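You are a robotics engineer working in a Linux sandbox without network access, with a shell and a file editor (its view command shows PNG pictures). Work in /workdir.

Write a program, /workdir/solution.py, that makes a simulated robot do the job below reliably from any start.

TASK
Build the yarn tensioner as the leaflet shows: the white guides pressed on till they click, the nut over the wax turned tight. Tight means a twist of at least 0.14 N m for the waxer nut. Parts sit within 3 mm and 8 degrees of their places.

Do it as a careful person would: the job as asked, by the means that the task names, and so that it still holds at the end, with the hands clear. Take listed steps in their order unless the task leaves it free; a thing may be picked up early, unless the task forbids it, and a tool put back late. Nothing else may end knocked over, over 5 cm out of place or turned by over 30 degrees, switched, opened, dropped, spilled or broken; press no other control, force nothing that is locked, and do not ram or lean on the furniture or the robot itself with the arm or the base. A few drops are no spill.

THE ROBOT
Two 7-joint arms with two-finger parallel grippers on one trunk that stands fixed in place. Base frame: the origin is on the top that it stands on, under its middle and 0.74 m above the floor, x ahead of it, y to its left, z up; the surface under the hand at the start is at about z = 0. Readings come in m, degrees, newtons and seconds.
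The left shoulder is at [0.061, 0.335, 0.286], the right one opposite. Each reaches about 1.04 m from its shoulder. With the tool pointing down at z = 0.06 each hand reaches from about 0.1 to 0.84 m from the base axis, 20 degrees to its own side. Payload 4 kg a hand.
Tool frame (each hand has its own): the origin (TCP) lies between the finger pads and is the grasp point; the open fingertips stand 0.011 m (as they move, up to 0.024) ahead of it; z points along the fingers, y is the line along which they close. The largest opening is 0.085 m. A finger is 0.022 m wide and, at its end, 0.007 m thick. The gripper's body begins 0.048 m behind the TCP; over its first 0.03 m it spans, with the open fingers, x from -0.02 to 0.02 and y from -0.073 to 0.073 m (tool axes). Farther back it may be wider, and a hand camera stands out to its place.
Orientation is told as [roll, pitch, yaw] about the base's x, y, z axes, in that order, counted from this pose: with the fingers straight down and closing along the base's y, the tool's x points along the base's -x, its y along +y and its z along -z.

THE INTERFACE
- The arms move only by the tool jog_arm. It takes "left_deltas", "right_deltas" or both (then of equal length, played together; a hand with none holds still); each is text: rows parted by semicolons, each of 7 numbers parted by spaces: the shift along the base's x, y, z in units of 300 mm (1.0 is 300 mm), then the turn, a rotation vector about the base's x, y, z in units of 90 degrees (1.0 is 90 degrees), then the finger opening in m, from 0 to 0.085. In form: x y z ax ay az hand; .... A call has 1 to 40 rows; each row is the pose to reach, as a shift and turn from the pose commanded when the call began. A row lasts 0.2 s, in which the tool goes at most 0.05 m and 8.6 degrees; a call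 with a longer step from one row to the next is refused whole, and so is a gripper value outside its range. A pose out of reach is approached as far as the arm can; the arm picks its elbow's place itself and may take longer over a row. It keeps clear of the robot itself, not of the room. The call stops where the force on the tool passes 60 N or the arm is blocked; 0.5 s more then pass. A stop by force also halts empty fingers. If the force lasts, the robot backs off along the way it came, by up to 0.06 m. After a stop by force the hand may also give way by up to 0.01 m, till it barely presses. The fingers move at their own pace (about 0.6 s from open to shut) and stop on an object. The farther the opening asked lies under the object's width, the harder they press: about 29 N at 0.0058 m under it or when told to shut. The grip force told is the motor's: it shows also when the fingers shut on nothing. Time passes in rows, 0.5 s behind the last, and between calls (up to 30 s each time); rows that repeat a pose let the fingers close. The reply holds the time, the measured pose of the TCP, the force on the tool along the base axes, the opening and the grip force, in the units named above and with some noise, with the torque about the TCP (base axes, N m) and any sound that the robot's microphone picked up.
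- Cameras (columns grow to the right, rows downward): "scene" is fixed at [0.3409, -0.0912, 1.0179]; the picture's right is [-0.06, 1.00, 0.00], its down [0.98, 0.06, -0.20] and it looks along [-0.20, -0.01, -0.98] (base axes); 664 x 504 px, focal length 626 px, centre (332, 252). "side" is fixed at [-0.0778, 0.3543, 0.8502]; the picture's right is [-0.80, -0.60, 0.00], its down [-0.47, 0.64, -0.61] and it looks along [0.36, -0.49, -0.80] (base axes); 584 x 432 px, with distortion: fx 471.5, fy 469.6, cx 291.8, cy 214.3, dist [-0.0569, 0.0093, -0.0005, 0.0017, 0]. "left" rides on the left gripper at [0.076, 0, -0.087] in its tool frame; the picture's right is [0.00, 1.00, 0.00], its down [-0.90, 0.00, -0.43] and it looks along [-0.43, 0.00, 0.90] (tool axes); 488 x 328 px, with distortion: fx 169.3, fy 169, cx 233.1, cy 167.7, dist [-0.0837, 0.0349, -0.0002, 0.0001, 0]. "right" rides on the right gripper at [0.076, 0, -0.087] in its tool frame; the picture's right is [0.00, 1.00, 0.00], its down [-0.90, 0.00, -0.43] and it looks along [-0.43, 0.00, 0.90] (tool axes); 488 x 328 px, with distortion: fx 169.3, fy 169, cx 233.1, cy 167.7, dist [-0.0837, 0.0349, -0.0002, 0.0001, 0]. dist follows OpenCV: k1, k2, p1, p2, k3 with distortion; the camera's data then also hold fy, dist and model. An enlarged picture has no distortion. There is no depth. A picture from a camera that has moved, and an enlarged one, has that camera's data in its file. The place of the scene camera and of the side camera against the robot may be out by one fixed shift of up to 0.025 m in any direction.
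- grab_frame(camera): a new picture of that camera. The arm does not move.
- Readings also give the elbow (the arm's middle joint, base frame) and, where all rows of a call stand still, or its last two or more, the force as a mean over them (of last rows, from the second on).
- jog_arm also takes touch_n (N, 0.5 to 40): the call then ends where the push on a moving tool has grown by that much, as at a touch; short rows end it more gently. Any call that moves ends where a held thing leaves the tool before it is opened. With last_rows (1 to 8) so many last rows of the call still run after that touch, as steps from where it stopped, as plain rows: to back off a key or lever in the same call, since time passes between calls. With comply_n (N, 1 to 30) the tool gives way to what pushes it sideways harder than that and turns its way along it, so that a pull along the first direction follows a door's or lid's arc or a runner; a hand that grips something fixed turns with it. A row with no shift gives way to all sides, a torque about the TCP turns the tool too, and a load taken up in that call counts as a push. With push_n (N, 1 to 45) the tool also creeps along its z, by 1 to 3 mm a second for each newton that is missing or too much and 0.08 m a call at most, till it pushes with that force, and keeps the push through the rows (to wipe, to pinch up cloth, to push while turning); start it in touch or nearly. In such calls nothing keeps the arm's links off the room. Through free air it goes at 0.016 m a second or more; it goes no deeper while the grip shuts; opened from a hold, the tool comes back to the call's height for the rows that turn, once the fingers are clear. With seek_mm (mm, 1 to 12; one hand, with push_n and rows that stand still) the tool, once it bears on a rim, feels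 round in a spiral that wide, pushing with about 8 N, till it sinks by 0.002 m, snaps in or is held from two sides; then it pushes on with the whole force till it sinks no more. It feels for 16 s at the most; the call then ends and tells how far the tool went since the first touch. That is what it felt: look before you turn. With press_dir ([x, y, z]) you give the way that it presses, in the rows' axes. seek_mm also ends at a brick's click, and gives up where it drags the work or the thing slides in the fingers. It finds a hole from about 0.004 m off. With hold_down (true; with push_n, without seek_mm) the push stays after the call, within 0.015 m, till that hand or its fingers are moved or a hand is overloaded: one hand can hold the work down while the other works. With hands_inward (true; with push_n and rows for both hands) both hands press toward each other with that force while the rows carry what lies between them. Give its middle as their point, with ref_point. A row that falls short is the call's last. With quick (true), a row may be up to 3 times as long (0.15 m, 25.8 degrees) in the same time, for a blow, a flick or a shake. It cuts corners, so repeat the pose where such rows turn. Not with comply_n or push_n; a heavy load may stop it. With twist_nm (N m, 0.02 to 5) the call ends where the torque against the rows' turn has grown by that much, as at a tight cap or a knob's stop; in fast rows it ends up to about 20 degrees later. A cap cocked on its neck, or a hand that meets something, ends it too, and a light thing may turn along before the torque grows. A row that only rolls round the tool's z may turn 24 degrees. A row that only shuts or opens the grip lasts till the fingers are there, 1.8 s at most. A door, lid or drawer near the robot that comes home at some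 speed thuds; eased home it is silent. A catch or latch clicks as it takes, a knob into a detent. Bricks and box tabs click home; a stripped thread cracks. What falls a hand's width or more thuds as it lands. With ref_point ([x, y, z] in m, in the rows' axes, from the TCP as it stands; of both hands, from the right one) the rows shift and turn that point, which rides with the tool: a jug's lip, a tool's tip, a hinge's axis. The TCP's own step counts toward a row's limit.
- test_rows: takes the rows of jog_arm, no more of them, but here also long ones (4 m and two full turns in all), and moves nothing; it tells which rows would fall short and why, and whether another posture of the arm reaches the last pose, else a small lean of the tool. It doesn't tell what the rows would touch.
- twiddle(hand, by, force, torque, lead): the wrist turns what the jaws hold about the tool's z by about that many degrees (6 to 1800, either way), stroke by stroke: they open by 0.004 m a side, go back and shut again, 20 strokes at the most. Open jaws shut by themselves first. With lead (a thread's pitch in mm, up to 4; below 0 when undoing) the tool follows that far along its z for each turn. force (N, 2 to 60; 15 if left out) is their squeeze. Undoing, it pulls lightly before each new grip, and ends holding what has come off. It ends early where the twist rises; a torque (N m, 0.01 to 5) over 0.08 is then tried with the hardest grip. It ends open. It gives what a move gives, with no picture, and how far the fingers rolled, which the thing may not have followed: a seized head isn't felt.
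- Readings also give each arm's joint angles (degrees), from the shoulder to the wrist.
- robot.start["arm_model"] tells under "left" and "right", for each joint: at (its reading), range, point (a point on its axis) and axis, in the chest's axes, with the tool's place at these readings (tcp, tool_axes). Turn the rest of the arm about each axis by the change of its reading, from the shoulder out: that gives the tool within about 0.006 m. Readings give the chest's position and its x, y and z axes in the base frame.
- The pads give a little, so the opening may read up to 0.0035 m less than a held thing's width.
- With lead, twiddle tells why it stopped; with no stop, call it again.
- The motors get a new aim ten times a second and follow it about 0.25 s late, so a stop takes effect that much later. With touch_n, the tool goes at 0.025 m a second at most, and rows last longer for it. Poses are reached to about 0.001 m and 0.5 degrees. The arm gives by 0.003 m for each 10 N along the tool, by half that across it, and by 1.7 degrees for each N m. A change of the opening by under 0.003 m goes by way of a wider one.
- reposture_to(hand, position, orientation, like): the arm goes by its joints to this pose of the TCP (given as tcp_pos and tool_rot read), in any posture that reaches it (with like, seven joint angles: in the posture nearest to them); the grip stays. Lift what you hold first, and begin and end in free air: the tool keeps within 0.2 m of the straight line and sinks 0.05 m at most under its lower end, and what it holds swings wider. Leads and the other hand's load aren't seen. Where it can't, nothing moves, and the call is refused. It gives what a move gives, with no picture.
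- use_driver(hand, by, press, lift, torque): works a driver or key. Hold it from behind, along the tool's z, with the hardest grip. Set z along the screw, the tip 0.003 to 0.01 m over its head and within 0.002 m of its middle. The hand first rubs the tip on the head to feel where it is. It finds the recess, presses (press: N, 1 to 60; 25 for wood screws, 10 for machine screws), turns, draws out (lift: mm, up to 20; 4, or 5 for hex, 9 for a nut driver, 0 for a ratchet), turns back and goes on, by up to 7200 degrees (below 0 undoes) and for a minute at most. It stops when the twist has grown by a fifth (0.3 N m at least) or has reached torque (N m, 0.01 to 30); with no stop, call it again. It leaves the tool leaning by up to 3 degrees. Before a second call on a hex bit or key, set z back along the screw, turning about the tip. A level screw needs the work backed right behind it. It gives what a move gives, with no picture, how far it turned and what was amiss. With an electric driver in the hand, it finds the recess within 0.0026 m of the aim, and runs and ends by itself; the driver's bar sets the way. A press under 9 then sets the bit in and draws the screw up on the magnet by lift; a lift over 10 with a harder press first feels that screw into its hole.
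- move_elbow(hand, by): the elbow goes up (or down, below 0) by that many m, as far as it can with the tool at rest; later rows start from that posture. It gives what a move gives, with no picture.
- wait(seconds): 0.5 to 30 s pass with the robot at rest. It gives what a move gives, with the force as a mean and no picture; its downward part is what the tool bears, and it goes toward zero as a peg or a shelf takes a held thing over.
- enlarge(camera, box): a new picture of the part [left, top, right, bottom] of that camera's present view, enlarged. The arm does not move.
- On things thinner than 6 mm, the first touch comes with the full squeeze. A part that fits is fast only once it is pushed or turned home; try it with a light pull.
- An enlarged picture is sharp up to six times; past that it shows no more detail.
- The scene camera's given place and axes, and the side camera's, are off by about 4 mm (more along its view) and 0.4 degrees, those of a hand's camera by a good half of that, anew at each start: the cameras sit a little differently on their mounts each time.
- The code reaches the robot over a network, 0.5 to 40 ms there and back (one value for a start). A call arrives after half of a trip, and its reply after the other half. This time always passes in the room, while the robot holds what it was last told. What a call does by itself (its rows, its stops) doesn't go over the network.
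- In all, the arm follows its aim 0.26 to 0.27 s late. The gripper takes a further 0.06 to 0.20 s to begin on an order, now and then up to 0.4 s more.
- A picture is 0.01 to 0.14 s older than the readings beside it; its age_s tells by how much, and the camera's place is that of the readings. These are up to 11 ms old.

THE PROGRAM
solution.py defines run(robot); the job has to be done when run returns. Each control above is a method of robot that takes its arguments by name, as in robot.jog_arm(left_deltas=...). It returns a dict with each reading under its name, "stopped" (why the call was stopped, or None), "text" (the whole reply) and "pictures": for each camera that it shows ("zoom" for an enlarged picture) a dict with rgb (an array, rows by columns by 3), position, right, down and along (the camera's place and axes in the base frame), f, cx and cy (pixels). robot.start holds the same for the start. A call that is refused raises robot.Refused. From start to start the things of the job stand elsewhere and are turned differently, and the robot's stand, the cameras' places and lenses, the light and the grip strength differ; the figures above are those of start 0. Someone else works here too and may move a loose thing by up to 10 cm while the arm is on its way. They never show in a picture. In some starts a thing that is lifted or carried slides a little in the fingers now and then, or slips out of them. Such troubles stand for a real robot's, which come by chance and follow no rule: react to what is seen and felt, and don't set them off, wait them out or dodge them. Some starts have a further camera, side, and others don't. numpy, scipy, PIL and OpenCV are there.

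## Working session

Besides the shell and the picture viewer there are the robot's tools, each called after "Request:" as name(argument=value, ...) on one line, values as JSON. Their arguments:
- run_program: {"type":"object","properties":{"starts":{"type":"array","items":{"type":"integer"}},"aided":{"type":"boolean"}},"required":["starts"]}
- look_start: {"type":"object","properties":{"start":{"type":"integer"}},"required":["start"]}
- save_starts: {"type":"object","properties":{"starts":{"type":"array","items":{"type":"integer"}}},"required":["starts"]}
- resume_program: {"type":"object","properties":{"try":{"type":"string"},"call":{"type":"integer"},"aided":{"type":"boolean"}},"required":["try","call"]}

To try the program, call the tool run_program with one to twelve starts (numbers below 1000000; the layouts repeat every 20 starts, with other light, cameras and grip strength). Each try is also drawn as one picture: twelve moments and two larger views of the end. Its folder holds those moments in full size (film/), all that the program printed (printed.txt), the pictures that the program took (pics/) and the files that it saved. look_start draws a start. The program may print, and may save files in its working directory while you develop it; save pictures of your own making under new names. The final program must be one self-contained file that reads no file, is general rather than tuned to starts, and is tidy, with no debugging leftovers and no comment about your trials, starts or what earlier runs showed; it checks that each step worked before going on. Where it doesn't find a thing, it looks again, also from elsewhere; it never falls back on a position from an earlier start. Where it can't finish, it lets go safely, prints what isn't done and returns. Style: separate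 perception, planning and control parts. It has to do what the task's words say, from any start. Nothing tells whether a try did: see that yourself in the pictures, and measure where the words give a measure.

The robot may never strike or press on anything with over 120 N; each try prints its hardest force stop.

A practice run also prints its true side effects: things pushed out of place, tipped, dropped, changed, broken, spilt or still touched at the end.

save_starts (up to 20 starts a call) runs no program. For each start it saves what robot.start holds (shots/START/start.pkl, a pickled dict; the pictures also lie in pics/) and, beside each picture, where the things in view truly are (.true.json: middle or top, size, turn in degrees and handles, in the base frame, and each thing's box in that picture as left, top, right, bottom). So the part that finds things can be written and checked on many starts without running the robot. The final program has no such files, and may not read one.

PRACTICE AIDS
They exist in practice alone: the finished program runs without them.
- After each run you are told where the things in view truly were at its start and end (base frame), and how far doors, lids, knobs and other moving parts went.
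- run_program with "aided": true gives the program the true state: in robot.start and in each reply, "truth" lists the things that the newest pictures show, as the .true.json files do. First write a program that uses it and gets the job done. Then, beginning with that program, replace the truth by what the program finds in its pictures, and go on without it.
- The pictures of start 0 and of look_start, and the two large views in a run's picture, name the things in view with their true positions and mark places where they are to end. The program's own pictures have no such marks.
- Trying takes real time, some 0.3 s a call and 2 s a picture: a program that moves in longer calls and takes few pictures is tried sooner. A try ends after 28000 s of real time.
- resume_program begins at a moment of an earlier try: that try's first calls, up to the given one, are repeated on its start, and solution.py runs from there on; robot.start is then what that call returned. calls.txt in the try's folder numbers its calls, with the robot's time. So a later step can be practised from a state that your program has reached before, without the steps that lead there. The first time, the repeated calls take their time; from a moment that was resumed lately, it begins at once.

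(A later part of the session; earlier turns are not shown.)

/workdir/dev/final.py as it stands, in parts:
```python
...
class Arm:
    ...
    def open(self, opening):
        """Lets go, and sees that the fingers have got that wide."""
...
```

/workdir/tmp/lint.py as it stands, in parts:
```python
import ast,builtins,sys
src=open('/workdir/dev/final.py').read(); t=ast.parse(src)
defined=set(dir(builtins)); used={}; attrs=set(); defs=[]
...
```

```bash
cd /workdir && sed -n 1620,1895p solution.py
```

```text
                                                      np.arange(-0.3, 0.31, 0.025))])
    things = [item for item in scene.obstacles() if item[0] not in (BENCH, BOARD)]
    room = clearance(things, spots[:, None] + UP * 0.012, enough=0.08)
    for board in scene.boards:
        edge = np.abs(board.local(spots)[:, :2]) - BOARD.half[:2]
        room[np.abs(edge.max(axis=1)) < 0.035] = 0
    costs = np.linalg.norm((spots - near)[:, :2], axis=1) + 5 * (0.08 - room) + np.abs(spots[:, 1])
    chosen = []
    for i in np.argsort(costs):
        if room[i] > 0.04 and all(np.linalg.norm(spots[i] - spot) > 0.07 for spot in chosen):
            chosen.append(spots[i])
    return chosen[:5]


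def resting_places(scene, kind, near):
    """Poses in which a part can be left on a free spot: upright, on its side, upside down."""
    spots = free_spots(scene, near)
    stances = ([IDENTITY.shifted(spot) for spot in spots],
               [Pose(spot, frame_about(heading(way), UP))
                for spot, way in product(spots[:3], (90, -90, 135, -135, 45, -45, 180))],
               [FLIP.shifted(spot) for spot in spots if not kind.reversible])
    return [[scene.resting(kind, pose) for pose in poses] for poses in stances]


def cheapest_transfer(planners, part, grips, placing, active, slack=0.0):
    """The cheapest transfer of either arm; the active one keeps the job if it is nearly as good."""
    other = HANDS[1 - HANDS.index(active)]
    own = planners[active].transfer(part, grips[active], placing, slack=slack)
    limit = own.cost - 0.3 if own else np.inf
    return planners[other].transfer(part, grips[other], placing, limit, slack) or own


def plan_fitting(planners, part, seat, active):
    """A transfer that takes the part straight to its seat, or None."""
    return cheapest_transfer(planners, part, dict.fromkeys(HANDS, grips_on(part)),
                             lambda planner, load: planner.fitting(seat, load), active)


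def plan_moving(planners, part, choices, active, slack=0.0):
    """A transfer that sets the part down by the first of the choices that can be had, or None.

    A choice is a list of resting poses and a test that the one to be used must pass."""
    grips = {hand: [grip for grip in grips_on(part, endwise=True) if planner.can_take(
        part, grip, slack)] for hand, planner in planners.items()}
    for rests, test in choices:
        def placing(planner, load):
            options = ((planner.setting_down(load, rest), rest) for rest in rests)
            return next((found for found, rest in options if found and test(rest)), None)

        if found := cheapest_transfer(planners, part, grips, placing, active, slack):
            return found
    return None


def plan_relay(planners, part, seat, active):
    """A transfer that sets the part down where it can be taken to its seat from, or None.

    A part that is upside down is first put on its side. Failing that, the transfer is one to any
    free spot, and at last one in which the fingers scrape by."""
    scene = planners[active].scene
    upright, on_side, upside_down = resting_places(
        scene, part.kind, (part.pose.p + (scene.bed @ seat.pose).p) / 2)

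    @lru_cache(maxsize=None)
    def fits(rest):
        return plan_fitting(planners, Part(part.kind, rest), seat, active)

    @lru_cache(maxsize=None)
    def stands_up(rest):
        others = [other for other in upright if np.linalg.norm(other.p - rest.p) > 0.05]
        return plan_moving(planners, Part(part.kind, rest), [(others, fits)], active)

    choices = [(upright, fits), (on_side, stands_up), (on_side, fits),
               (upright, bool), (upside_down, bool), (on_side, bool)]
    return (plan_moving(planners, part, choices, active)
            or plan_moving(planners, part, choices, active, SLACK))


# ======================================================================================
# Control
# ======================================================================================

SQUEEZE = 8 * MM
GIVE = 0.3 * MM  # for each newton along the tool
FINE_STEP, SLOW_STEP = 1 * MM, 4 * MM


class Mishap(Exception):
    """A step went wrong in a way that another try may mend."""


class Astray(Mishap):
    """An arm did not get where it was sent."""


class Missing(Mishap):
    """A part is nowhere to be seen."""


class Link:
    """The robot's calls; keeps the newest readings and counts the snaps that were heard."""

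    def __init__(self, robot):
        self.robot, self.readings, self.snaps = robot, dict(robot.start), 0
        self.arms = {hand: Arm(self, hand) for hand in HANDS}

    def call(self, name, **arguments):
        try:
            reply = getattr(self.robot, name)(**arguments)
        except self.robot.Refused as refusal:
            raise Mishap(f"{name} was refused: {refusal}") from refusal
        self.readings.update(reply)
        self.snaps += any(word in str(reply.get("heard", "")) for word in ("snap", "click"))
        if reply.get("stopped"):  # A stop makes both arms hold the poses that they are in.
            for arm in self.arms.values():
                arm.aim = arm.pose
        return reply


class Arm:
    """One arm with its gripper and camera.

    Rows count from the commanded pose, which the robot does not tell, so it is tracked as aim.
    load is the part between the fingers, with its pose in the tool frame. hindrances are the last
    few poses that the tool was sent to in vain."""

    def __init__(self, link, hand):
        self.link, self.hand, self.mount = link, hand, Mount()
        start = link.robot.start
        self.kinematics = Kinematics(start["arm_model"][hand], start["chest position"])
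        self.aim, self.opening, self.load, self.dropped_at = self.pose, OPEN, None, None
        self.hindrances = deque(maxlen=4)
        self.lens = start["pictures"][hand]
        self.camera = self.pose.inverse() @ camera_pose(self.lens)

    def reading(self, name):
        return np.array(self.link.readings[f"{self.hand}_{name}"])

    @property
    def pose(self):
        turned = Rotation.from_euler("xyz", self.reading("tool_rot"), degrees=True)
        return Pose(self.reading("tcp_pos"), turned.as_matrix() @ TOOL_DOWN)

    @property
    def width(self):
        return float(self.reading("gripper_width"))

    def follow(self, path, **guards):
        """Moves the tool through poses, one a row; tells whether it got to the end unstopped."""
        for first in range(0, len(path), 40):
            start, poses = self.aim, path[first:first + 40]
            rows = ";".join(" ".join(f"{value:.5f}" for value in (
                *twist_between(start, pose) / np.repeat([0.3, np.pi / 2], 3), self.opening))
                for pose in poses)
            reply = self.link.call("jog_arm", **{f"{self.hand}_deltas": rows}, **guards)
            stopped, short = reply["stopped"] or "", "out of reach" in reply["text"]
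            self.aim = self.pose if stopped or short else poses[-1]
            if "on the row's line" in stopped:
                self.aim = self._nearest([start] + poses)
            if self.load and ("left the tool" in stopped or self.width < self.load.span - 5.5 * MM):
                name, self.load, self.dropped_at = self.load.kind.name, None, self.pose.p
                raise Mishap(f"the {name} has left the {self.hand} fingers")
            if short:
                self.give_up(path)
            if stopped:
                return False
        return True

    def _nearest(self, path):
        """The pose on a path that the stopped tool has got to."""
        measured = self.pose
        return min((nudged(a, twist_between(a, b) * share) for a, b in zip(path, path[1:])
                    for share in np.linspace(0, 1, 17)),
                   key=lambda pose: np.linalg.norm(twist_between(pose, measured) * LEVER))

    def glide(self, goal, step=0.015, **guards):
        """Moves the tool in a straight line."""
        return self.follow(between(self.aim, goal, step), **guards)

    def travel(self, path):
        """Moves the tool through free air till it rests at the path's end."""
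        arrived = self.follow(path + path[-1:])
        error = twist_between(self.aim, self.pose)
        if not arrived or np.linalg.norm(error * LEVER) > 12 * MM:
            self.give_up(path)
        self.aim = nudged(self.aim, 0.1 * error)

    def give_up(self, path):
        """Notes where on a path the tool got no farther."""
        self.aim = self.pose
        gaps = [np.linalg.norm(twist_between(pose, self.aim) * LEVER) for pose in path]
        ahead = path[min(np.argmin(gaps) + 1, len(path) - 1)]
        self.hindrances.append(between(self.aim, ahead, 0.02)[0])
        raise Astray(f"the {self.hand} arm did not get where it was sent")

    def shift(self, goal, step=0.015):
        """Travels in a straight line."""
        self.travel(between(self.aim, goal, step) + [goal])

    def rise_to(self, height):
        """Goes straight up to a height, if it is lower, or as far as the arm reaches."""
        if self.aim.p[2] < height:
            with suppress(Astray):
                self.shift(above(height - self.aim.p[2])(self.aim))

    def reposture(self, goal):
        """Goes to a pose by the joints, into the posture that the planner reckons with."""
        turned = Rotation.from_matrix(goal.R @ TOOL_DOWN.T).as_euler("xyz", degrees=True)
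        like = self.kinematics.inverse(goal.p, goal.R)[0]
        reply = self.link.call("reposture_to", hand=self.hand, position=goal.p.tolist(),
                               orientation=turned.tolist(), like=like.tolist())
        self.aim = self.pose if reply["stopped"] else goal

    def posture_error(self):
        """How far the elbow (m) and the joints (degrees) are from the planner's posture."""
        planned = self.kinematics.inverse(self.aim.p, self.aim.R)
        elbow = self.kinematics.forward(planned)[0][0]
        return (np.linalg.norm(elbow - self.reading("elbow")),
                np.abs(planned[0] - self.reading("joint angles")).max())

    def raise_elbow(self):
        self.link.call("move_elbow", hand=self.hand, by=0.2)

    def open(self, opening):
        """Lets go, and sees that the fingers have got that wide."""
        self.opening, self.load = min(opening, OPEN), None
        for _ in range(3):
            self.follow([self.aim])
            if abs(self.width - self.opening) < 3 * MM:
                return
        raise Mishap(f"the {self.hand} fingers do not open")

    def close_on(self, load):
        """Grips a part (given in the tool frame), and sees that something that wide is there."""
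        self.opening = load.span - SQUEEZE
        for _ in range(3):
            self.follow([self.aim])
            if self.reading("grip_force") > 8 or self.width < self.opening + 2 * MM:
                break
        if not -3.8 * MM < self.width - load.span < 2.5 * MM:
            raise Mishap(f"the {self.hand} fingers did not get the {load.kind.name}")
        self.load = load

    def rest(self):
        """Lets a moment pass, for fresh readings."""
        self.link.call("wait", seconds=0.5)

    def ease(self):
        """Backs off upward till the tool no longer presses."""
        self.rest()
        self.glide(above(max(self.reading("mean force")[2], 0) * GIVE)(self.aim))

    def is_held_down(self):
        """Whether what the fingers hold withstands a light pull."""
        start = self.aim
        free = self.glide(above(5 * MM)(start), FINE_STEP / 2, touch_n=1.8)
        if not free:
            self.glide(start, FINE_STEP)
        return not free

    def twist(self, axis):
        """The clockwise torque that the tool was last read to exert about an upright axis."""
        return (self.reading("moment") + np.cross(self.pose.p - axis, self.reading("ft_force")))[2]

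    def picture(self, box):
        """An enlarged picture of a box of the camera's view."""
        reply = self.link.call("enlarge", camera=self.hand, box=[int(round(edge)) for edge in box])
        return View(reply["pictures"]["zoom"], self.mount, self.pose, self.width)

    def look(self, point, zoom):
        """An enlarged picture around a point."""
        x, y, z = (self.pose @ self.camera).local(point)
        size = np.array(self.lens["rgb"].shape[1::-1])
        middle = [self.lens["cx"], self.lens["cy"]] + self.lens["f"] * np.array([x, y]) / z
        half = size / zoom / 2
        middle = np.clip(middle, half, size - half)
```

```bash
cd /workdir && cat > dev/make.sh <<'E'
#!/bin/bash
cd /workdir/dev; cat a_geometry.py b_shapes.py b_parts.py d_view.py d_find.py c_kin.py e_plan.py f_control.py g_job.py > final.py
python -c "
import re
s=open('final.py').read(); open('final.py','w').write(re.sub(r'\n{4,}','\n\n\n',s))"
if [ "$1" = final ]; then cp final.py ../solution.py; else (cat final.py; echo "_STRESS = ${1:-0}"; cat z_dev.py) > ../solution.py; fi
python -c "import ast;ast.parse(open('/workdir/solution.py').read())"
E
dev/make.sh final && wc -l solution.py && python tmp/lint.py && grep -n "open(\|truth\|_STRESS\|imwrite\|print(" solution.py | grep -v "arm.open\|def open" ; md5sum solution.py
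```

```text
2478 solution.py
undefined {}
unused []
long []
2187:                print(f"Trouble with {seat}: {mishap}.")
2474:        print(f"Giving up: {mishap}.")
2478:            print(f"Not done: {seat}.")
a2cd8b2cdfaf7d792005951f8b2295e9  solution.py
```

Request:
run_program(starts=[300,301,302,303,304,305,306,307,308,309,310,311])

```text
start 300: the program ran to its end; ended at 1103 s after 583 calls; force stops 0; side effects: none; picture: runs/020_start300/film.png
truly, at the start (base frame, m): tensioner bed middle [0.181, -0.085, 0.032], turned -58.0 degrees; steel tension disc middle [0.154, 0.264, 0.014], turned -67.0 degrees; brass tension cup middle [0.236, 0.215, 0.014], turned -90.0 degrees; red tension weight middle [0.361, 0.022, 0.008], turned 3.0 degrees; steel tension disc middle [0.356, -0.035, 0.005], turned -17.0 degrees; brass tension cup middle [0.312, 0.137, 0.013], turned 154.0 degrees; blue tension weight middle [0.323, 0.074, 0.012], turned 22.0 degrees; wax roll middle [0.216, -0.454, 0.016], turned -65.0 degrees; wax cover middle [0.373, -0.332, 0.014], turned 30.0 degrees; porcelain yarn guide middle [0.262, -0.242, 0.009], turned -179.0 degrees; porcelain yarn guide middle [0.325, -0.139, 0.018], turned 103.0 degrees; waxer nut middle [0.292, -0.332, 0.017], turned 41.0 degrees; tensioner leaflet middle [0.531, -0.051, 0.133], turned -88.0 degrees; waxer parts board middle [0.261, -0.36, 0.005], turned -94.0 degrees; disc board middle [0.26, 0.237, 0.005], turned -96.0 degrees
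truly, at the end (base frame, m): tensioner bed middle [0.181, -0.085, 0.032], turned -59.0 degrees; steel tension disc middle [0.182, -0.088, 0.025], turned -85.0 degrees; brass tension cup middle [0.183, -0.087, 0.035], turned -29.0 degrees; red tension weight middle [0.149, -0.032, 0.04], turned -44.0 degrees; steel tension disc middle [0.148, -0.032, 0.025], turned -119.0 degrees; brass tension cup middle [0.148, -0.032, 0.035], turned -164.0 degrees; blue tension weight middle [0.182, -0.087, 0.044], turned 25.0 degrees; wax roll middle [0.216, -0.142, 0.036], turned 32.0 degrees; wax cover middle [0.215, -0.142, 0.05], turned -149.0 degrees; porcelain yarn guide middle [0.244, -0.189, 0.038], turned -13.0 degrees; porcelain yarn guide middle [0.117, 0.018, 0.038], turned 14.0 degrees; waxer nut middle [0.216, -0.142, 0.063], turned -43.0 degrees
Trouble with the brass cup on the middle post: the brass cup has left the right fingers.

start 301: the program ran to its end; ended at 914 s after 519 calls; force stops 0; side effects: none; picture: runs/020_start301/film.png
truly, at the start (base frame, m): tensioner bed middle [0.345, -0.01, 0.032], turned -90.0 degrees; steel tension disc middle [0.334, 0.191, 0.014], turned 155.0 degrees; brass tension cup middle [0.48, 0.041, 0.005], turned -176.0 degrees; red tension weight middle [0.493, 0.358, 0.017], turned 132.0 degrees; steel tension disc middle [0.431, 0.438, 0.005], turned -65.0 degrees; brass tension cup middle [0.218, 0.028, 0.005], turned -76.0 degrees; blue tension weight middle [0.242, 0.43, 0.012], turned -30.0 degrees; wax roll middle [0.491, -0.101, 0.009], turned -176.0 degrees; wax cover middle [0.31, -0.209, 0.012], turned 27.0 degrees; porcelain yarn guide middle [0.154, -0.296, 0.018], turned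 -120.0 degrees; porcelain yarn guide middle [0.173, -0.401, 0.018], turned 147.0 degrees; waxer nut middle [0.478, -0.325, 0.017], turned 43.0 degrees; tensioner leaflet middle [0.645, -0.023, 0.133], turned -90.0 degrees; disc board middle [0.379, 0.277, 0.005], turned -89.0 degrees; waxer parts board middle [0.389, -0.308, 0.005], turned -92.0 degrees
truly, at the end (base frame, m): tensioner bed middle [0.345, -0.01, 0.032], turned -90.0 degrees; steel tension disc middle [0.345, 0.052, 0.025], turned 96.0 degrees; brass tension cup middle [0.345, -0.013, 0.035], turned 94.0 degrees; red tension weight middle [0.345, 0.051, 0.04], turned 128.0 degrees; steel tension disc middle [0.345, -0.013, 0.025], turned -110.0 degrees; brass tension cup middle [0.345, 0.051, 0.035], turned 179.0 degrees; blue tension weight middle [0.345, -0.013, 0.044], turned -146.0 degrees; wax roll middle [0.344, -0.077, 0.036], turned 180.0 degrees; wax cover middle [0.345, -0.077, 0.05], turned -104.0 degrees; porcelain yarn guide middle [0.345, 0.111, 0.038], turned 120.0 degrees; porcelain yarn guide middle [0.344, -0.132, 0.038], turned 86.0 degrees; waxer nut middle [0.345, -0.077, 0.063], turned -8.0 degrees
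Trouble with the red weight on the outer post: the left fingers did not get the red weight.

start 302: the program ran to its end; ended at 997 s after 548 calls; force stops 0; side effects: none; picture: runs/020_start302/film.png
truly, at the start (base frame, m): tensioner bed middle [0.231, -0.098, 0.032], turned 127.0 degrees; steel tension disc middle [0.252, 0.371, 0.005], turned 112.0 degrees; brass tension cup middle [0.304, 0.191, 0.014], turned -149.0 degrees; red tension weight middle [0.43, 0.052, 0.008], turned 18.0 degrees; steel tension disc middle [0.396, -0.028, 0.005], turned 50.0 degrees; brass tension cup middle [0.378, 0.191, 0.014], turned -12.0 degrees; blue tension weight middle [0.444, 0.219, 0.01], turned -112.0 degrees; wax roll middle [0.235, -0.306, 0.018], turned 166.0 degrees; wax cover middle [0.231, -0.493, 0.005], turned 136.0 degrees; porcelain yarn guide middle [0.411, -0.195, 0.018], turned -130.0 degrees; porcelain yarn guide middle [0.264, -0.451, 0.009], turned 7.0 degrees; waxer nut middle [0.384, -0.346, 0.017], turned 98.0 degrees; tensioner leaflet middle [0.596, -0.067, 0.133], turned -90.0 degrees; disc board middle [0.292, 0.238, 0.005], turned -104.0 degrees; waxer parts board middle [0.334, -0.343, 0.005], turned -91.0 degrees
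truly, at the end (base frame, m): tensioner bed middle [0.231, -0.098, 0.032], turned 127.0 degrees; steel tension disc middle [0.229, -0.095, 0.025], turned -152.0 degrees; brass tension cup middle [0.268, -0.147, 0.035], turned 88.0 degrees; red tension weight middle [0.268, -0.147, 0.04], turned -109.0 degrees; steel tension disc middle [0.268, -0.147, 0.025], turned 82.0 degrees; brass tension cup middle [0.228, -0.095, 0.035], turned -126.0 degrees; blue tension weight middle [0.229, -0.095, 0.044], turned -153.0 degrees; wax roll middle [0.19, -0.045, 0.036], turned -143.0 degrees; wax cover middle [0.19, -0.044, 0.05], turned -68.0 degrees; porcelain yarn guide middle [0.304, -0.194, 0.038], turned 178.0 degrees; porcelain yarn guide middle [0.156, -0.001, 0.038], turned 128.0 degrees; waxer nut middle [0.19, -0.045, 0.063], turned 0.0 degrees
Trouble with the red weight on the outer post: the red weight has left the left fingers.

start 303: the program ran to its end; ended at 864 s after 484 calls; force stops 0; side effects: none; picture: runs/020_start303/film.png
truly, at the start (base frame, m): tensioner bed middle [0.321, -0.028, 0.032], turned -89.0 degrees; steel tension disc middle [0.179, 0.049, 0.005], turned -4.0 degrees; brass tension cup middle [0.402, 0.039, 0.005], turned 8.0 degrees; red tension weight middle [0.506, 0.201, 0.008], turned 95.0 degrees; steel tension disc middle [0.44, 0.235, 0.014], turned 99.0 degrees; brass tension cup middle [0.49, 0.107, 0.005], turned 56.0 degrees; blue tension weight middle [0.24, 0.239, 0.021], turned 106.0 degrees; wax roll middle [0.178, -0.164, 0.009], turned -55.0 degrees; wax cover middle [0.489, -0.261, 0.014], turned -134.0 degrees; porcelain yarn guide middle [0.247, -0.099, 0.018], turned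 177.0 degrees; porcelain yarn guide middle [0.079, -0.226, 0.018], turned 91.0 degrees; waxer nut middle [0.156, -0.423, 0.008], turned 21.0 degrees; disc board middle [0.341, 0.25, 0.005], turned -87.0 degrees; tensioner leaflet middle [0.642, -0.033, 0.133], turned -91.0 degrees; waxer parts board middle [0.394, -0.307, 0.005], turned -91.0 degrees
truly, at the end (base frame, m): tensioner bed middle [0.321, -0.029, 0.032], turned -90.0 degrees; steel tension disc middle [0.32, 0.033, 0.025], turned -18.0 degrees; brass tension cup middle [0.32, 0.033, 0.035], turned -39.0 degrees; red tension weight middle [0.32, 0.033, 0.04], turned 55.0 degrees; steel tension disc middle [0.32, -0.031, 0.025], turned 90.0 degrees; brass tension cup middle [0.321, -0.031, 0.035], turned 42.0 degrees; blue tension weight middle [0.32, -0.032, 0.044], turned 18.0 degrees; wax roll middle [0.321, -0.096, 0.036], turned 1.0 degrees; wax cover middle [0.321, -0.095, 0.05], turned 107.0 degrees; porcelain yarn guide middle [0.32, 0.092, 0.038], turned -153.0 degrees; porcelain yarn guide middle [0.321, -0.151, 0.038], turned 87.0 degrees; waxer nut middle [0.321, -0.096, 0.063], turned 31.0 degrees
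Trouble with the steel disc on the middle post: the left fingers did not get the steel disc.

start 304: the program ran to its end; ended at 880 s after 480 calls; force stops 0; side effects: none; picture: runs/020_start304/film.png
truly, at the start (base frame, m): tensioner bed middle [0.315, -0.082, 0.032], turned -90.0 degrees; steel tension disc middle [0.587, 0.276, 0.005], turned -114.0 degrees; brass tension cup middle [0.469, 0.37, 0.005], turned 146.0 degrees; red tension weight middle [0.253, 0.31, 0.012], turned 89.0 degrees; steel tension disc middle [0.46, 0.001, 0.005], turned 98.0 degrees; brass tension cup middle [0.214, 0.025, 0.005], turned 140.0 degrees; blue tension weight middle [0.397, -0.039, 0.012], turned 118.0 degrees; wax roll middle [0.222, -0.124, 0.009], turned 155.0 degrees; wax cover middle [0.425, -0.219, 0.005], turned 147.0 degrees; porcelain yarn guide middle [0.243, -0.37, 0.027], turned 110.0 degrees; porcelain yarn guide middle [0.426, -0.093, 0.018], turned -31.0 degrees; waxer nut middle [0.315, -0.292, 0.017], turned -154.0 degrees; tensioner leaflet middle [0.643, -0.056, 0.133], turned -91.0 degrees; waxer parts board middle [0.362, -0.363, 0.005], turned -93.0 degrees; disc board middle [0.343, 0.223, 0.005], turned -80.0 degrees
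truly, at the end (base frame, m): tensioner bed middle [0.315, -0.082, 0.032], turned -90.0 degrees; steel tension disc middle [0.315, -0.085, 0.025], turned 157.0 degrees; brass tension cup middle [0.315, -0.085, 0.035], turned 44.0 degrees; red tension weight middle [0.315, -0.02, 0.04], turned -127.0 degrees; steel tension disc middle [0.315, -0.021, 0.025], turned 23.0 degrees; brass tension cup middle [0.315, -0.02, 0.035], turned -175.0 degrees; blue tension weight middle [0.315, -0.085, 0.044], turned 30.0 degrees; wax roll middle [0.315, -0.15, 0.036], turned 90.0 degrees; wax cover middle [0.315, -0.149, 0.05], turned 180.0 degrees; porcelain yarn guide middle [0.315, -0.204, 0.038], turned 96.0 degrees; porcelain yarn guide middle [0.315, 0.039, 0.038], turned -1.0 degrees; waxer nut middle [0.315, -0.149, 0.063], turned 88.0 degrees

start 305: the program ran to its end; ended at 883 s after 478 calls; force stops 0; side effects: none; picture: runs/020_start305/film.png
truly, at the start (base frame, m): tensioner bed middle [0.333, -0.049, 0.032], turned -14.0 degrees; steel tension disc middle [0.328, 0.097, 0.005], turned 4.0 degrees; brass tension cup middle [0.352, 0.388, 0.014], turned 69.0 degrees; red tension weight middle [0.212, 0.081, 0.008], turned -171.0 degrees; steel tension disc middle [0.431, 0.311, 0.014], turned -106.0 degrees; brass tension cup middle [0.178, 0.173, 0.005], turned 92.0 degrees; blue tension weight middle [0.412, 0.107, 0.012], turned 41.0 degrees; wax roll middle [0.231, -0.248, 0.015], turned 39.0 degrees; wax cover middle [0.565, -0.358, 0.005], turned -41.0 degrees; porcelain yarn guide middle [0.469, -0.149, 0.018], turned -84.0 degrees; porcelain yarn guide middle [0.431, -0.177, 0.018], turned -8.0 degrees; waxer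 nut middle [0.339, -0.271, 0.017], turned 50.0 degrees; waxer parts board middle [0.365, -0.3, 0.005], turned -90.0 degrees; tensioner leaflet middle [0.635, -0.015, 0.133], turned -88.0 degrees; disc board middle [0.352, 0.299, 0.005], turned -88.0 degrees
truly, at the end (base frame, m): tensioner bed middle [0.333, -0.049, 0.032], turned -14.0 degrees; steel tension disc middle [0.273, -0.034, 0.025], turned -100.0 degrees; brass tension cup middle [0.336, -0.05, 0.035], turned -96.0 degrees; red tension weight middle [0.274, -0.034, 0.04], turned -159.0 degrees; steel tension disc middle [0.336, -0.05, 0.025], turned -121.0 degrees; brass tension cup middle [0.273, -0.034, 0.035], turned -42.0 degrees; blue tension weight middle [0.336, -0.05, 0.044], turned 14.0 degrees; wax roll middle [0.399, -0.065, 0.036], turned 75.0 degrees; wax cover middle [0.398, -0.066, 0.05], turned -41.0 degrees; porcelain yarn guide middle [0.451, -0.08, 0.038], turned -84.0 degrees; porcelain yarn guide middle [0.216, -0.019, 0.038], turned -8.0 degrees; waxer nut middle [0.398, -0.066, 0.063], turned -65.0 degrees

start 306: the program ran to its end; ended at 949 s after 506 calls; force stops 0; side effects: none; picture: runs/020_start306/film.png
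truly, at the start (base frame, m): tensioner bed middle [0.176, -0.188, 0.032], turned 165.0 degrees; steel tension disc middle [0.251, -0.016, 0.005], turned 144.0 degrees; brass tension cup middle [0.468, 0.027, 0.005], turned 45.0 degrees; red tension weight middle [0.478, -0.134, 0.008], turned 2.0 degrees; steel tension disc middle [0.269, 0.254, 0.014], turned -153.0 degrees; brass tension cup middle [0.47, 0.268, 0.014], turned -25.0 degrees; blue tension weight middle [0.38, 0.314, 0.012], turned -85.0 degrees; wax roll middle [0.334, -0.373, 0.018], turned -130.0 degrees; wax cover middle [0.357, -0.467, 0.014], turned -90.0 degrees; porcelain yarn guide middle [0.316, -0.524, 0.018], turned -164.0 degrees; porcelain yarn guide middle [0.358, -0.567, 0.018], turned 89.0 degrees; waxer nut middle [0.429, -0.091, 0.008], turned -37.0 degrees; tensioner leaflet middle [0.634, -0.094, 0.133], turned -94.0 degrees; disc board middle [0.365, 0.18, 0.005], turned -90.0 degrees; waxer parts board middle [0.368, -0.394, 0.005], turned -93.0 degrees
truly, at the end (base frame, m): tensioner bed middle [0.176, -0.187, 0.032], turned 165.0 degrees; steel tension disc middle [0.235, -0.203, 0.025], turned -172.0 degrees; brass tension cup middle [0.236, -0.203, 0.035], turned 150.0 degrees; red tension weight middle [0.236, -0.203, 0.04], turned 174.0 degrees; steel tension disc middle [0.173, -0.187, 0.025], turned 148.0 degrees; brass tension cup middle [0.173, -0.186, 0.035], turned -10.0 degrees; blue tension weight middle [0.173, -0.186, 0.044], turned -58.0 degrees; wax roll middle [0.111, -0.17, 0.036], turned -105.0 degrees; wax cover middle [0.111, -0.17, 0.05], turned -30.0 degrees; porcelain yarn guide middle [0.292, -0.218, 0.038], turned -104.0 degrees; porcelain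 yarn guide middle [0.058, -0.156, 0.038], turned 74.0 degrees; waxer nut middle [0.111, -0.17, 0.063], turned -129.0 degrees

start 307: the program ran to its end; ended at 893 s after 506 calls; force stops 0; side effects: none; picture: runs/020_start307/film.png
truly, at the start (base frame, m): tensioner bed middle [0.234, -0.203, 0.032], turned 173.0 degrees; steel tension disc middle [0.203, 0.176, 0.014], turned -112.0 degrees; brass tension cup middle [0.148, -0.079, 0.005], turned -50.0 degrees; red tension weight middle [0.337, 0.3, 0.008], turned -166.0 degrees; steel tension disc middle [0.338, -0.068, 0.005], turned 49.0 degrees; brass tension cup middle [0.421, -0.169, 0.005], turned 54.0 degrees; blue tension weight middle [0.235, 0.238, 0.012], turned 9.0 degrees; wax roll middle [0.204, -0.38, 0.018], turned -74.0 degrees; wax cover middle [0.157, -0.463, 0.005], turned 91.0 degrees; porcelain yarn guide middle [0.377, -0.289, 0.018], turned 69.0 degrees; porcelain yarn guide middle [0.426, -0.293, 0.018], turned -2.0 degrees; waxer nut middle [0.346, -0.594, 0.008], turned 116.0 degrees; tensioner leaflet middle [0.578, -0.172, 0.133], turned -92.0 degrees; disc board middle [0.324, 0.125, 0.005], turned -86.0 degrees; waxer parts board middle [0.319, -0.445, 0.005], turned -89.0 degrees
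truly, at the end (base frame, m): tensioner bed middle [0.234, -0.203, 0.032], turned 173.0 degrees; steel tension disc middle [0.232, -0.202, 0.025], turned -150.0 degrees; brass tension cup middle [0.231, -0.203, 0.035], turned -86.0 degrees; red tension weight middle [0.295, -0.21, 0.04], turned -103.0 degrees; steel tension disc middle [0.295, -0.211, 0.025], turned 86.0 degrees; brass tension cup middle [0.295, -0.211, 0.035], turned 121.0 degrees; blue tension weight middle [0.231, -0.202, 0.044], turned 91.0 degrees; wax roll middle [0.168, -0.194, 0.036], turned 84.0 degrees; wax cover middle [0.168, -0.194, 0.05], turned -171.0 degrees; porcelain yarn guide middle [0.354, -0.218, 0.038], turned 61.0 degrees; porcelain yarn guide middle [0.113, -0.187, 0.038], turned 155.0 degrees; waxer nut middle [0.168, -0.194, 0.063], turned 95.0 degrees
Trouble with the red weight on the outer post: the left fingers did not get the red weight.

start 308: the program ran to its end; ended at 974 s after 519 calls; force stops 0; side effects: none; picture: runs/020_start308/film.png
truly, at the start (base frame, m): tensioner bed middle [0.218, -0.075, 0.032], turned 61.0 degrees; steel tension disc middle [0.082, 0.154, 0.005], turned 93.0 degrees; brass tension cup middle [0.513, 0.275, 0.005], turned 74.0 degrees; red tension weight middle [0.153, 0.152, 0.008], turned -175.0 degrees; steel tension disc middle [0.365, 0.282, 0.011], turned -119.0 degrees; brass tension cup middle [0.41, 0.191, 0.014], turned 129.0 degrees; blue tension weight middle [0.403, -0.095, 0.012], turned -178.0 degrees; wax roll middle [0.208, -0.294, 0.014], turned -150.0 degrees; wax cover middle [0.512, -0.461, 0.005], turned -31.0 degrees; porcelain yarn guide middle [0.307, -0.466, 0.027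], turned 0.0 degrees; porcelain yarn guide middle [0.133, -0.543, 0.018], turned -173.0 degrees; waxer nut middle [0.258, -0.457, 0.017], turned -7.0 degrees; tensioner leaflet middle [0.568, -0.129, 0.133], turned -87.0 degrees; waxer parts board middle [0.29, -0.405, 0.005], turned -93.0 degrees; disc board middle [0.315, 0.18, 0.005], turned -90.0 degrees
truly, at the end (base frame, m): tensioner bed middle [0.218, -0.075, 0.032], turned 60.0 degrees; steel tension disc middle [0.188, -0.129, 0.025], turned 107.0 degrees; brass tension cup middle [0.219, -0.073, 0.035], turned -106.0 degrees; red tension weight middle [0.188, -0.129, 0.04], turned 94.0 degrees; steel tension disc middle [0.22, -0.072, 0.025], turned 1.0 degrees; brass tension cup middle [0.188, -0.13, 0.035], turned 53.0 degrees; blue tension weight middle [0.22, -0.073, 0.044], turned -179.0 degrees; wax roll middle [0.251, -0.017, 0.036], turned -119.0 degrees; wax cover middle [0.252, -0.017, 0.05], turned 59.0 degrees; porcelain yarn guide middle [0.159, -0.18, 0.038], turned 151.0 degrees; porcelain yarn guide middle [0.278, 0.031, 0.038], turned -52.0 degrees; waxer nut middle [0.251, -0.017, 0.063], turned -39.0 degrees
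Trouble with the waxer nut on the waxer's stud: it is no longer where it was seen.

start 309: the program ran to its end; ended at 1039 s after 561 calls; force stops 0; side effects: none; picture: runs/020_start309/film.png
truly, at the start (base frame, m): tensioner bed middle [0.295, -0.01, 0.032], turned -90.0 degrees; steel tension disc middle [0.166, -0.042, 0.005], turned -75.0 degrees; brass tension cup middle [0.264, 0.171, 0.005], turned 109.0 degrees; red tension weight middle [0.42, 0.091, 0.008], turned -73.0 degrees; steel tension disc middle [0.196, 0.322, 0.014], turned -82.0 degrees; brass tension cup middle [0.172, 0.107, 0.005], turned 164.0 degrees; blue tension weight middle [0.485, 0.311, 0.012], turned 75.0 degrees; wax roll middle [0.208, -0.382, 0.018], turned -147.0 degrees; wax cover middle [0.238, -0.197, 0.005], turned -131.0 degrees; porcelain yarn guide middle [0.428, -0.133, 0.018], turned -15.0 degrees; porcelain yarn guide middle [0.466, -0.332, 0.009], turned -75.0 degrees; waxer nut middle [0.296, -0.368, 0.017], turned 3.0 degrees; tensioner leaflet middle [0.575, 0.002, 0.133], turned -87.0 degrees; disc board middle [0.301, 0.309, 0.005], turned -100.0 degrees; waxer parts board middle [0.31, -0.308, 0.005], turned -79.0 degrees
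truly, at the end (base frame, m): tensioner bed middle [0.295, -0.01, 0.032], turned -90.0 degrees; steel tension disc middle [0.295, 0.052, 0.025], turned -45.0 degrees; brass tension cup middle [0.294, 0.052, 0.035], turned -87.0 degrees; red tension weight middle [0.295, 0.053, 0.04], turned -39.0 degrees; steel tension disc middle [0.295, -0.013, 0.025], turned 140.0 degrees; brass tension cup middle [0.295, -0.012, 0.035], turned 104.0 degrees; blue tension weight middle [0.295, -0.013, 0.044], turned -106.0 degrees; wax roll middle [0.294, -0.077, 0.036], turned 180.0 degrees; wax cover middle [0.294, -0.077, 0.05], turned 125.0 degrees; porcelain yarn guide middle [0.295, 0.111, 0.038], turned -60.0 degrees; porcelain yarn guide middle [0.295, -0.132, 0.038], turned -169.0 degrees; waxer nut middle [0.295, -0.077, 0.063], turned -73.0 degrees
Trouble with the steel disc on the middle post: it is no longer where it was seen.

start 310: the program ran to its end; ended at 981 s after 526 calls; force stops 0; side effects: none; picture: runs/020_start310/film.png
truly, at the start (base frame, m): tensioner bed middle [0.239, 0.011, 0.032], turned -92.0 degrees; steel tension disc middle [0.412, 0.366, 0.011], turned -66.0 degrees; brass tension cup middle [0.073, 0.243, 0.005], turned 15.0 degrees; red tension weight middle [0.108, 0.046, 0.008], turned -1.0 degrees; steel tension disc middle [0.228, 0.444, 0.005], turned 86.0 degrees; brass tension cup middle [0.395, 0.257, 0.014], turned -110.0 degrees; blue tension weight middle [0.324, 0.158, 0.012], turned 76.0 degrees; wax roll middle [0.042, -0.249, 0.009], turned -98.0 degrees; wax cover middle [0.317, -0.008, 0.005], turned -4.0 degrees; porcelain yarn guide middle [0.26, -0.143, 0.017], turned 1.0 degrees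; porcelain yarn guide middle [0.26, -0.214, 0.027], turned -54.0 degrees; waxer nut middle [0.329, 0.058, 0.008], turned -66.0 degrees; tensioner leaflet middle [0.54, 0.058, 0.133], turned -88.0 degrees; waxer parts board middle [0.273, -0.25, 0.005], turned -88.0 degrees; disc board middle [0.278, 0.316, 0.005], turned -88.0 degrees
truly, at the end (base frame, m): tensioner bed middle [0.24, 0.011, 0.032], turned -91.0 degrees; steel tension disc middle [0.241, 0.073, 0.025], turned -159.0 degrees; brass tension cup middle [0.24, 0.008, 0.035], turned 44.0 degrees; red tension weight middle [0.241, 0.073, 0.04], turned 52.0 degrees; steel tension disc middle [0.24, 0.008, 0.025], turned -49.0 degrees; brass tension cup middle [0.241, 0.073, 0.035], turned -159.0 degrees; blue tension weight middle [0.239, 0.008, 0.044], turned 50.0 degrees; wax roll middle [0.238, -0.055, 0.036], turned -92.0 degrees; wax cover middle [0.238, -0.056, 0.05], turned -21.0 degrees; porcelain yarn guide middle [0.243, 0.132, 0.038], turned 3.0 degrees; porcelain yarn guide middle [0.236, -0.111, 0.038], turned -41.0 degrees; waxer nut middle [0.238, -0.056, 0.063], turned -140.0 degrees

start 311: the program ran to its end; ended at 1149 s after 612 calls; force stops 0; side effects: none; picture: runs/020_start311/film.png
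truly, at the start (base frame, m): tensioner bed middle [0.327, -0.027, 0.032], turned 89.0 degrees; steel tension disc middle [0.107, -0.024, 0.005], turned 58.0 degrees; brass tension cup middle [0.37, 0.185, 0.014], turned -48.0 degrees; red tension weight middle [0.494, 0.193, 0.008], turned 131.0 degrees; steel tension disc middle [0.36, 0.418, 0.005], turned 143.0 degrees; brass tension cup middle [0.417, 0.092, 0.005], turned -162.0 degrees; blue tension weight middle [0.45, -0.027, 0.012], turned -159.0 degrees; wax roll middle [0.217, -0.017, 0.009], turned 51.0 degrees; wax cover middle [0.19, -0.371, 0.012], turned 171.0 degrees; porcelain yarn guide middle [0.31, -0.232, 0.018], turned 66.0 degrees; porcelain yarn guide middle [0.143, -0.338, 0.018], turned 39.0 degrees; waxer nut middle [0.153, -0.19, 0.008], turned 111.0 degrees; tensioner leaflet middle [0.596, -0.063, 0.133], turned -89.0 degrees; disc board middle [0.309, 0.228, 0.005], turned -91.0 degrees; waxer parts board middle [0.32, -0.377, 0.005], turned -97.0 degrees
truly, at the end (base frame, m): tensioner bed middle [0.327, -0.027, 0.032], turned 89.0 degrees; steel tension disc middle [0.326, -0.088, 0.025], turned -4.0 degrees; brass tension cup middle [0.327, -0.024, 0.035], turned -32.0 degrees; red tension weight middle [0.326, -0.089, 0.04], turned 75.0 degrees; steel tension disc middle [0.328, -0.024, 0.025], turned 23.0 degrees; brass tension cup middle [0.327, -0.088, 0.035], turned 136.0 degrees; blue tension weight middle [0.328, -0.024, 0.044], turned -154.0 degrees; wax roll middle [0.329, 0.04, 0.036], turned 89.0 degrees; wax cover middle [0.329, 0.04, 0.05], turned -19.0 degrees; porcelain yarn guide middle [0.326, -0.148, 0.038], turned 155.0 degrees; porcelain yarn guide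 middle [0.329, 0.095, 0.038], turned -142.0 degrees; waxer nut middle [0.328, 0.04, 0.063], turned 20.0 degrees
```

```bash
cd /workdir && ls runs/020_start300; head -30 runs/020_start300/calls.txt | cut -c1-220; tail -50 runs/020_start300/calls.txt | cut -c1-220; for d in runs/020_start*; do echo $d $(grep -ci "snap\|click" $d/calls.txt) $(grep -ci "block" $d/calls.txt) $(grep -ci "crack" $d/calls.txt) $(grep -ci "thud" $d/calls.txt); done
```

```text
calls.txt
film
film.png
pics
printed.txt
solution.py
1 0.1 s enlarge
2 0.1 s enlarge
3 1.8 s jog_arm
4 3.5 s jog_arm
5 10.9 s reposture_to
6 18.0 s reposture_to
7 20.1 s jog_arm
8 20.1 s enlarge
9 20.1 s enlarge
10 21.9 s jog_arm
11 21.9 s enlarge
12 21.9 s enlarge
13 23.7 s jog_arm
14 23.7 s enlarge
15 23.7 s enlarge
16 25.8 s jog_arm
17 25.9 s enlarge
18 25.9 s enlarge
19 27.6 s jog_arm
20 27.6 s enlarge
21 27.6 s enlarge
22 29.4 s jog_arm
23 29.4 s enlarge
24 29.4 s enlarge
25 33.4 s jog_arm
26 33.4 s enlarge
27 33.4 s enlarge
28 35.2 s jog_arm
29 35.2 s enlarge
30 35.2 s enlarge
534 1044.1 s jog_arm
535 1048.9 s jog_arm
536 1049.8 s jog_arm
537 1053.0 s jog_arm
538 1053.9 s jog_arm
539 1055.8 s jog_arm
540 1057.0 s jog_arm
541 1057.7 s jog_arm
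542 1058.5 s jog_arm
543 1059.2 s jog_arm
544 1059.9 s jog_arm
545 1060.7 s jog_arm
546 1061.4 s jog_arm
547 1062.1 s jog_arm
548 1062.9 s jog_arm
549 1063.6 s jog_arm
550 1064.3 s jog_arm
551 1065.1 s jog_arm
552 1065.8 s jog_arm
553 1066.5 s jog_arm
554 1067.3 s jog_arm
555 1068.0 s jog_arm
556 1068.8 s jog_arm
557 1069.8 s wait
558 1070.5 s jog_arm
559 1071.2 s jog_arm
560 1072.2 s wait
561 1073.3 s wait
562 1074.3 s wait
563 1075.0 s jog_arm
564 1076.0 s wait
565 1077.0 s wait
566 1078.0 s wait
567 1078.8 s jog_arm
568 1079.5 s jog_arm
569 1080.5 s wait
570 1081.5 s wait
571 1082.5 s wait
572 1083.7 s jog_arm
573 1085.4 s jog_arm
574 1086.8 s jog_arm
575 1088.2 s jog_arm
576 1088.2 s enlarge
577 1088.2 s enlarge
578 1090.3 s jog_arm
579 1090.3 s enlarge
580 1093.5 s jog_arm
581 1093.5 s enlarge
582 1099.9 s jog_arm
583 1102.8 s move_elbow
runs/020_start300 0 0 0 0
runs/020_start301 0 0 0 0
runs/020_start302 0 0 0 0
runs/020_start303 0 0 0 0
runs/020_start304 0 0 0 0
runs/020_start305 0 0 0 0
runs/020_start306 0 0 0 0
runs/020_start307 0 0 0 0
runs/020_start308 0 0 0 0
runs/020_start309 0 0 0 0
runs/020_start310 0 0 0 0
runs/020_start311 0 0 0 0
```

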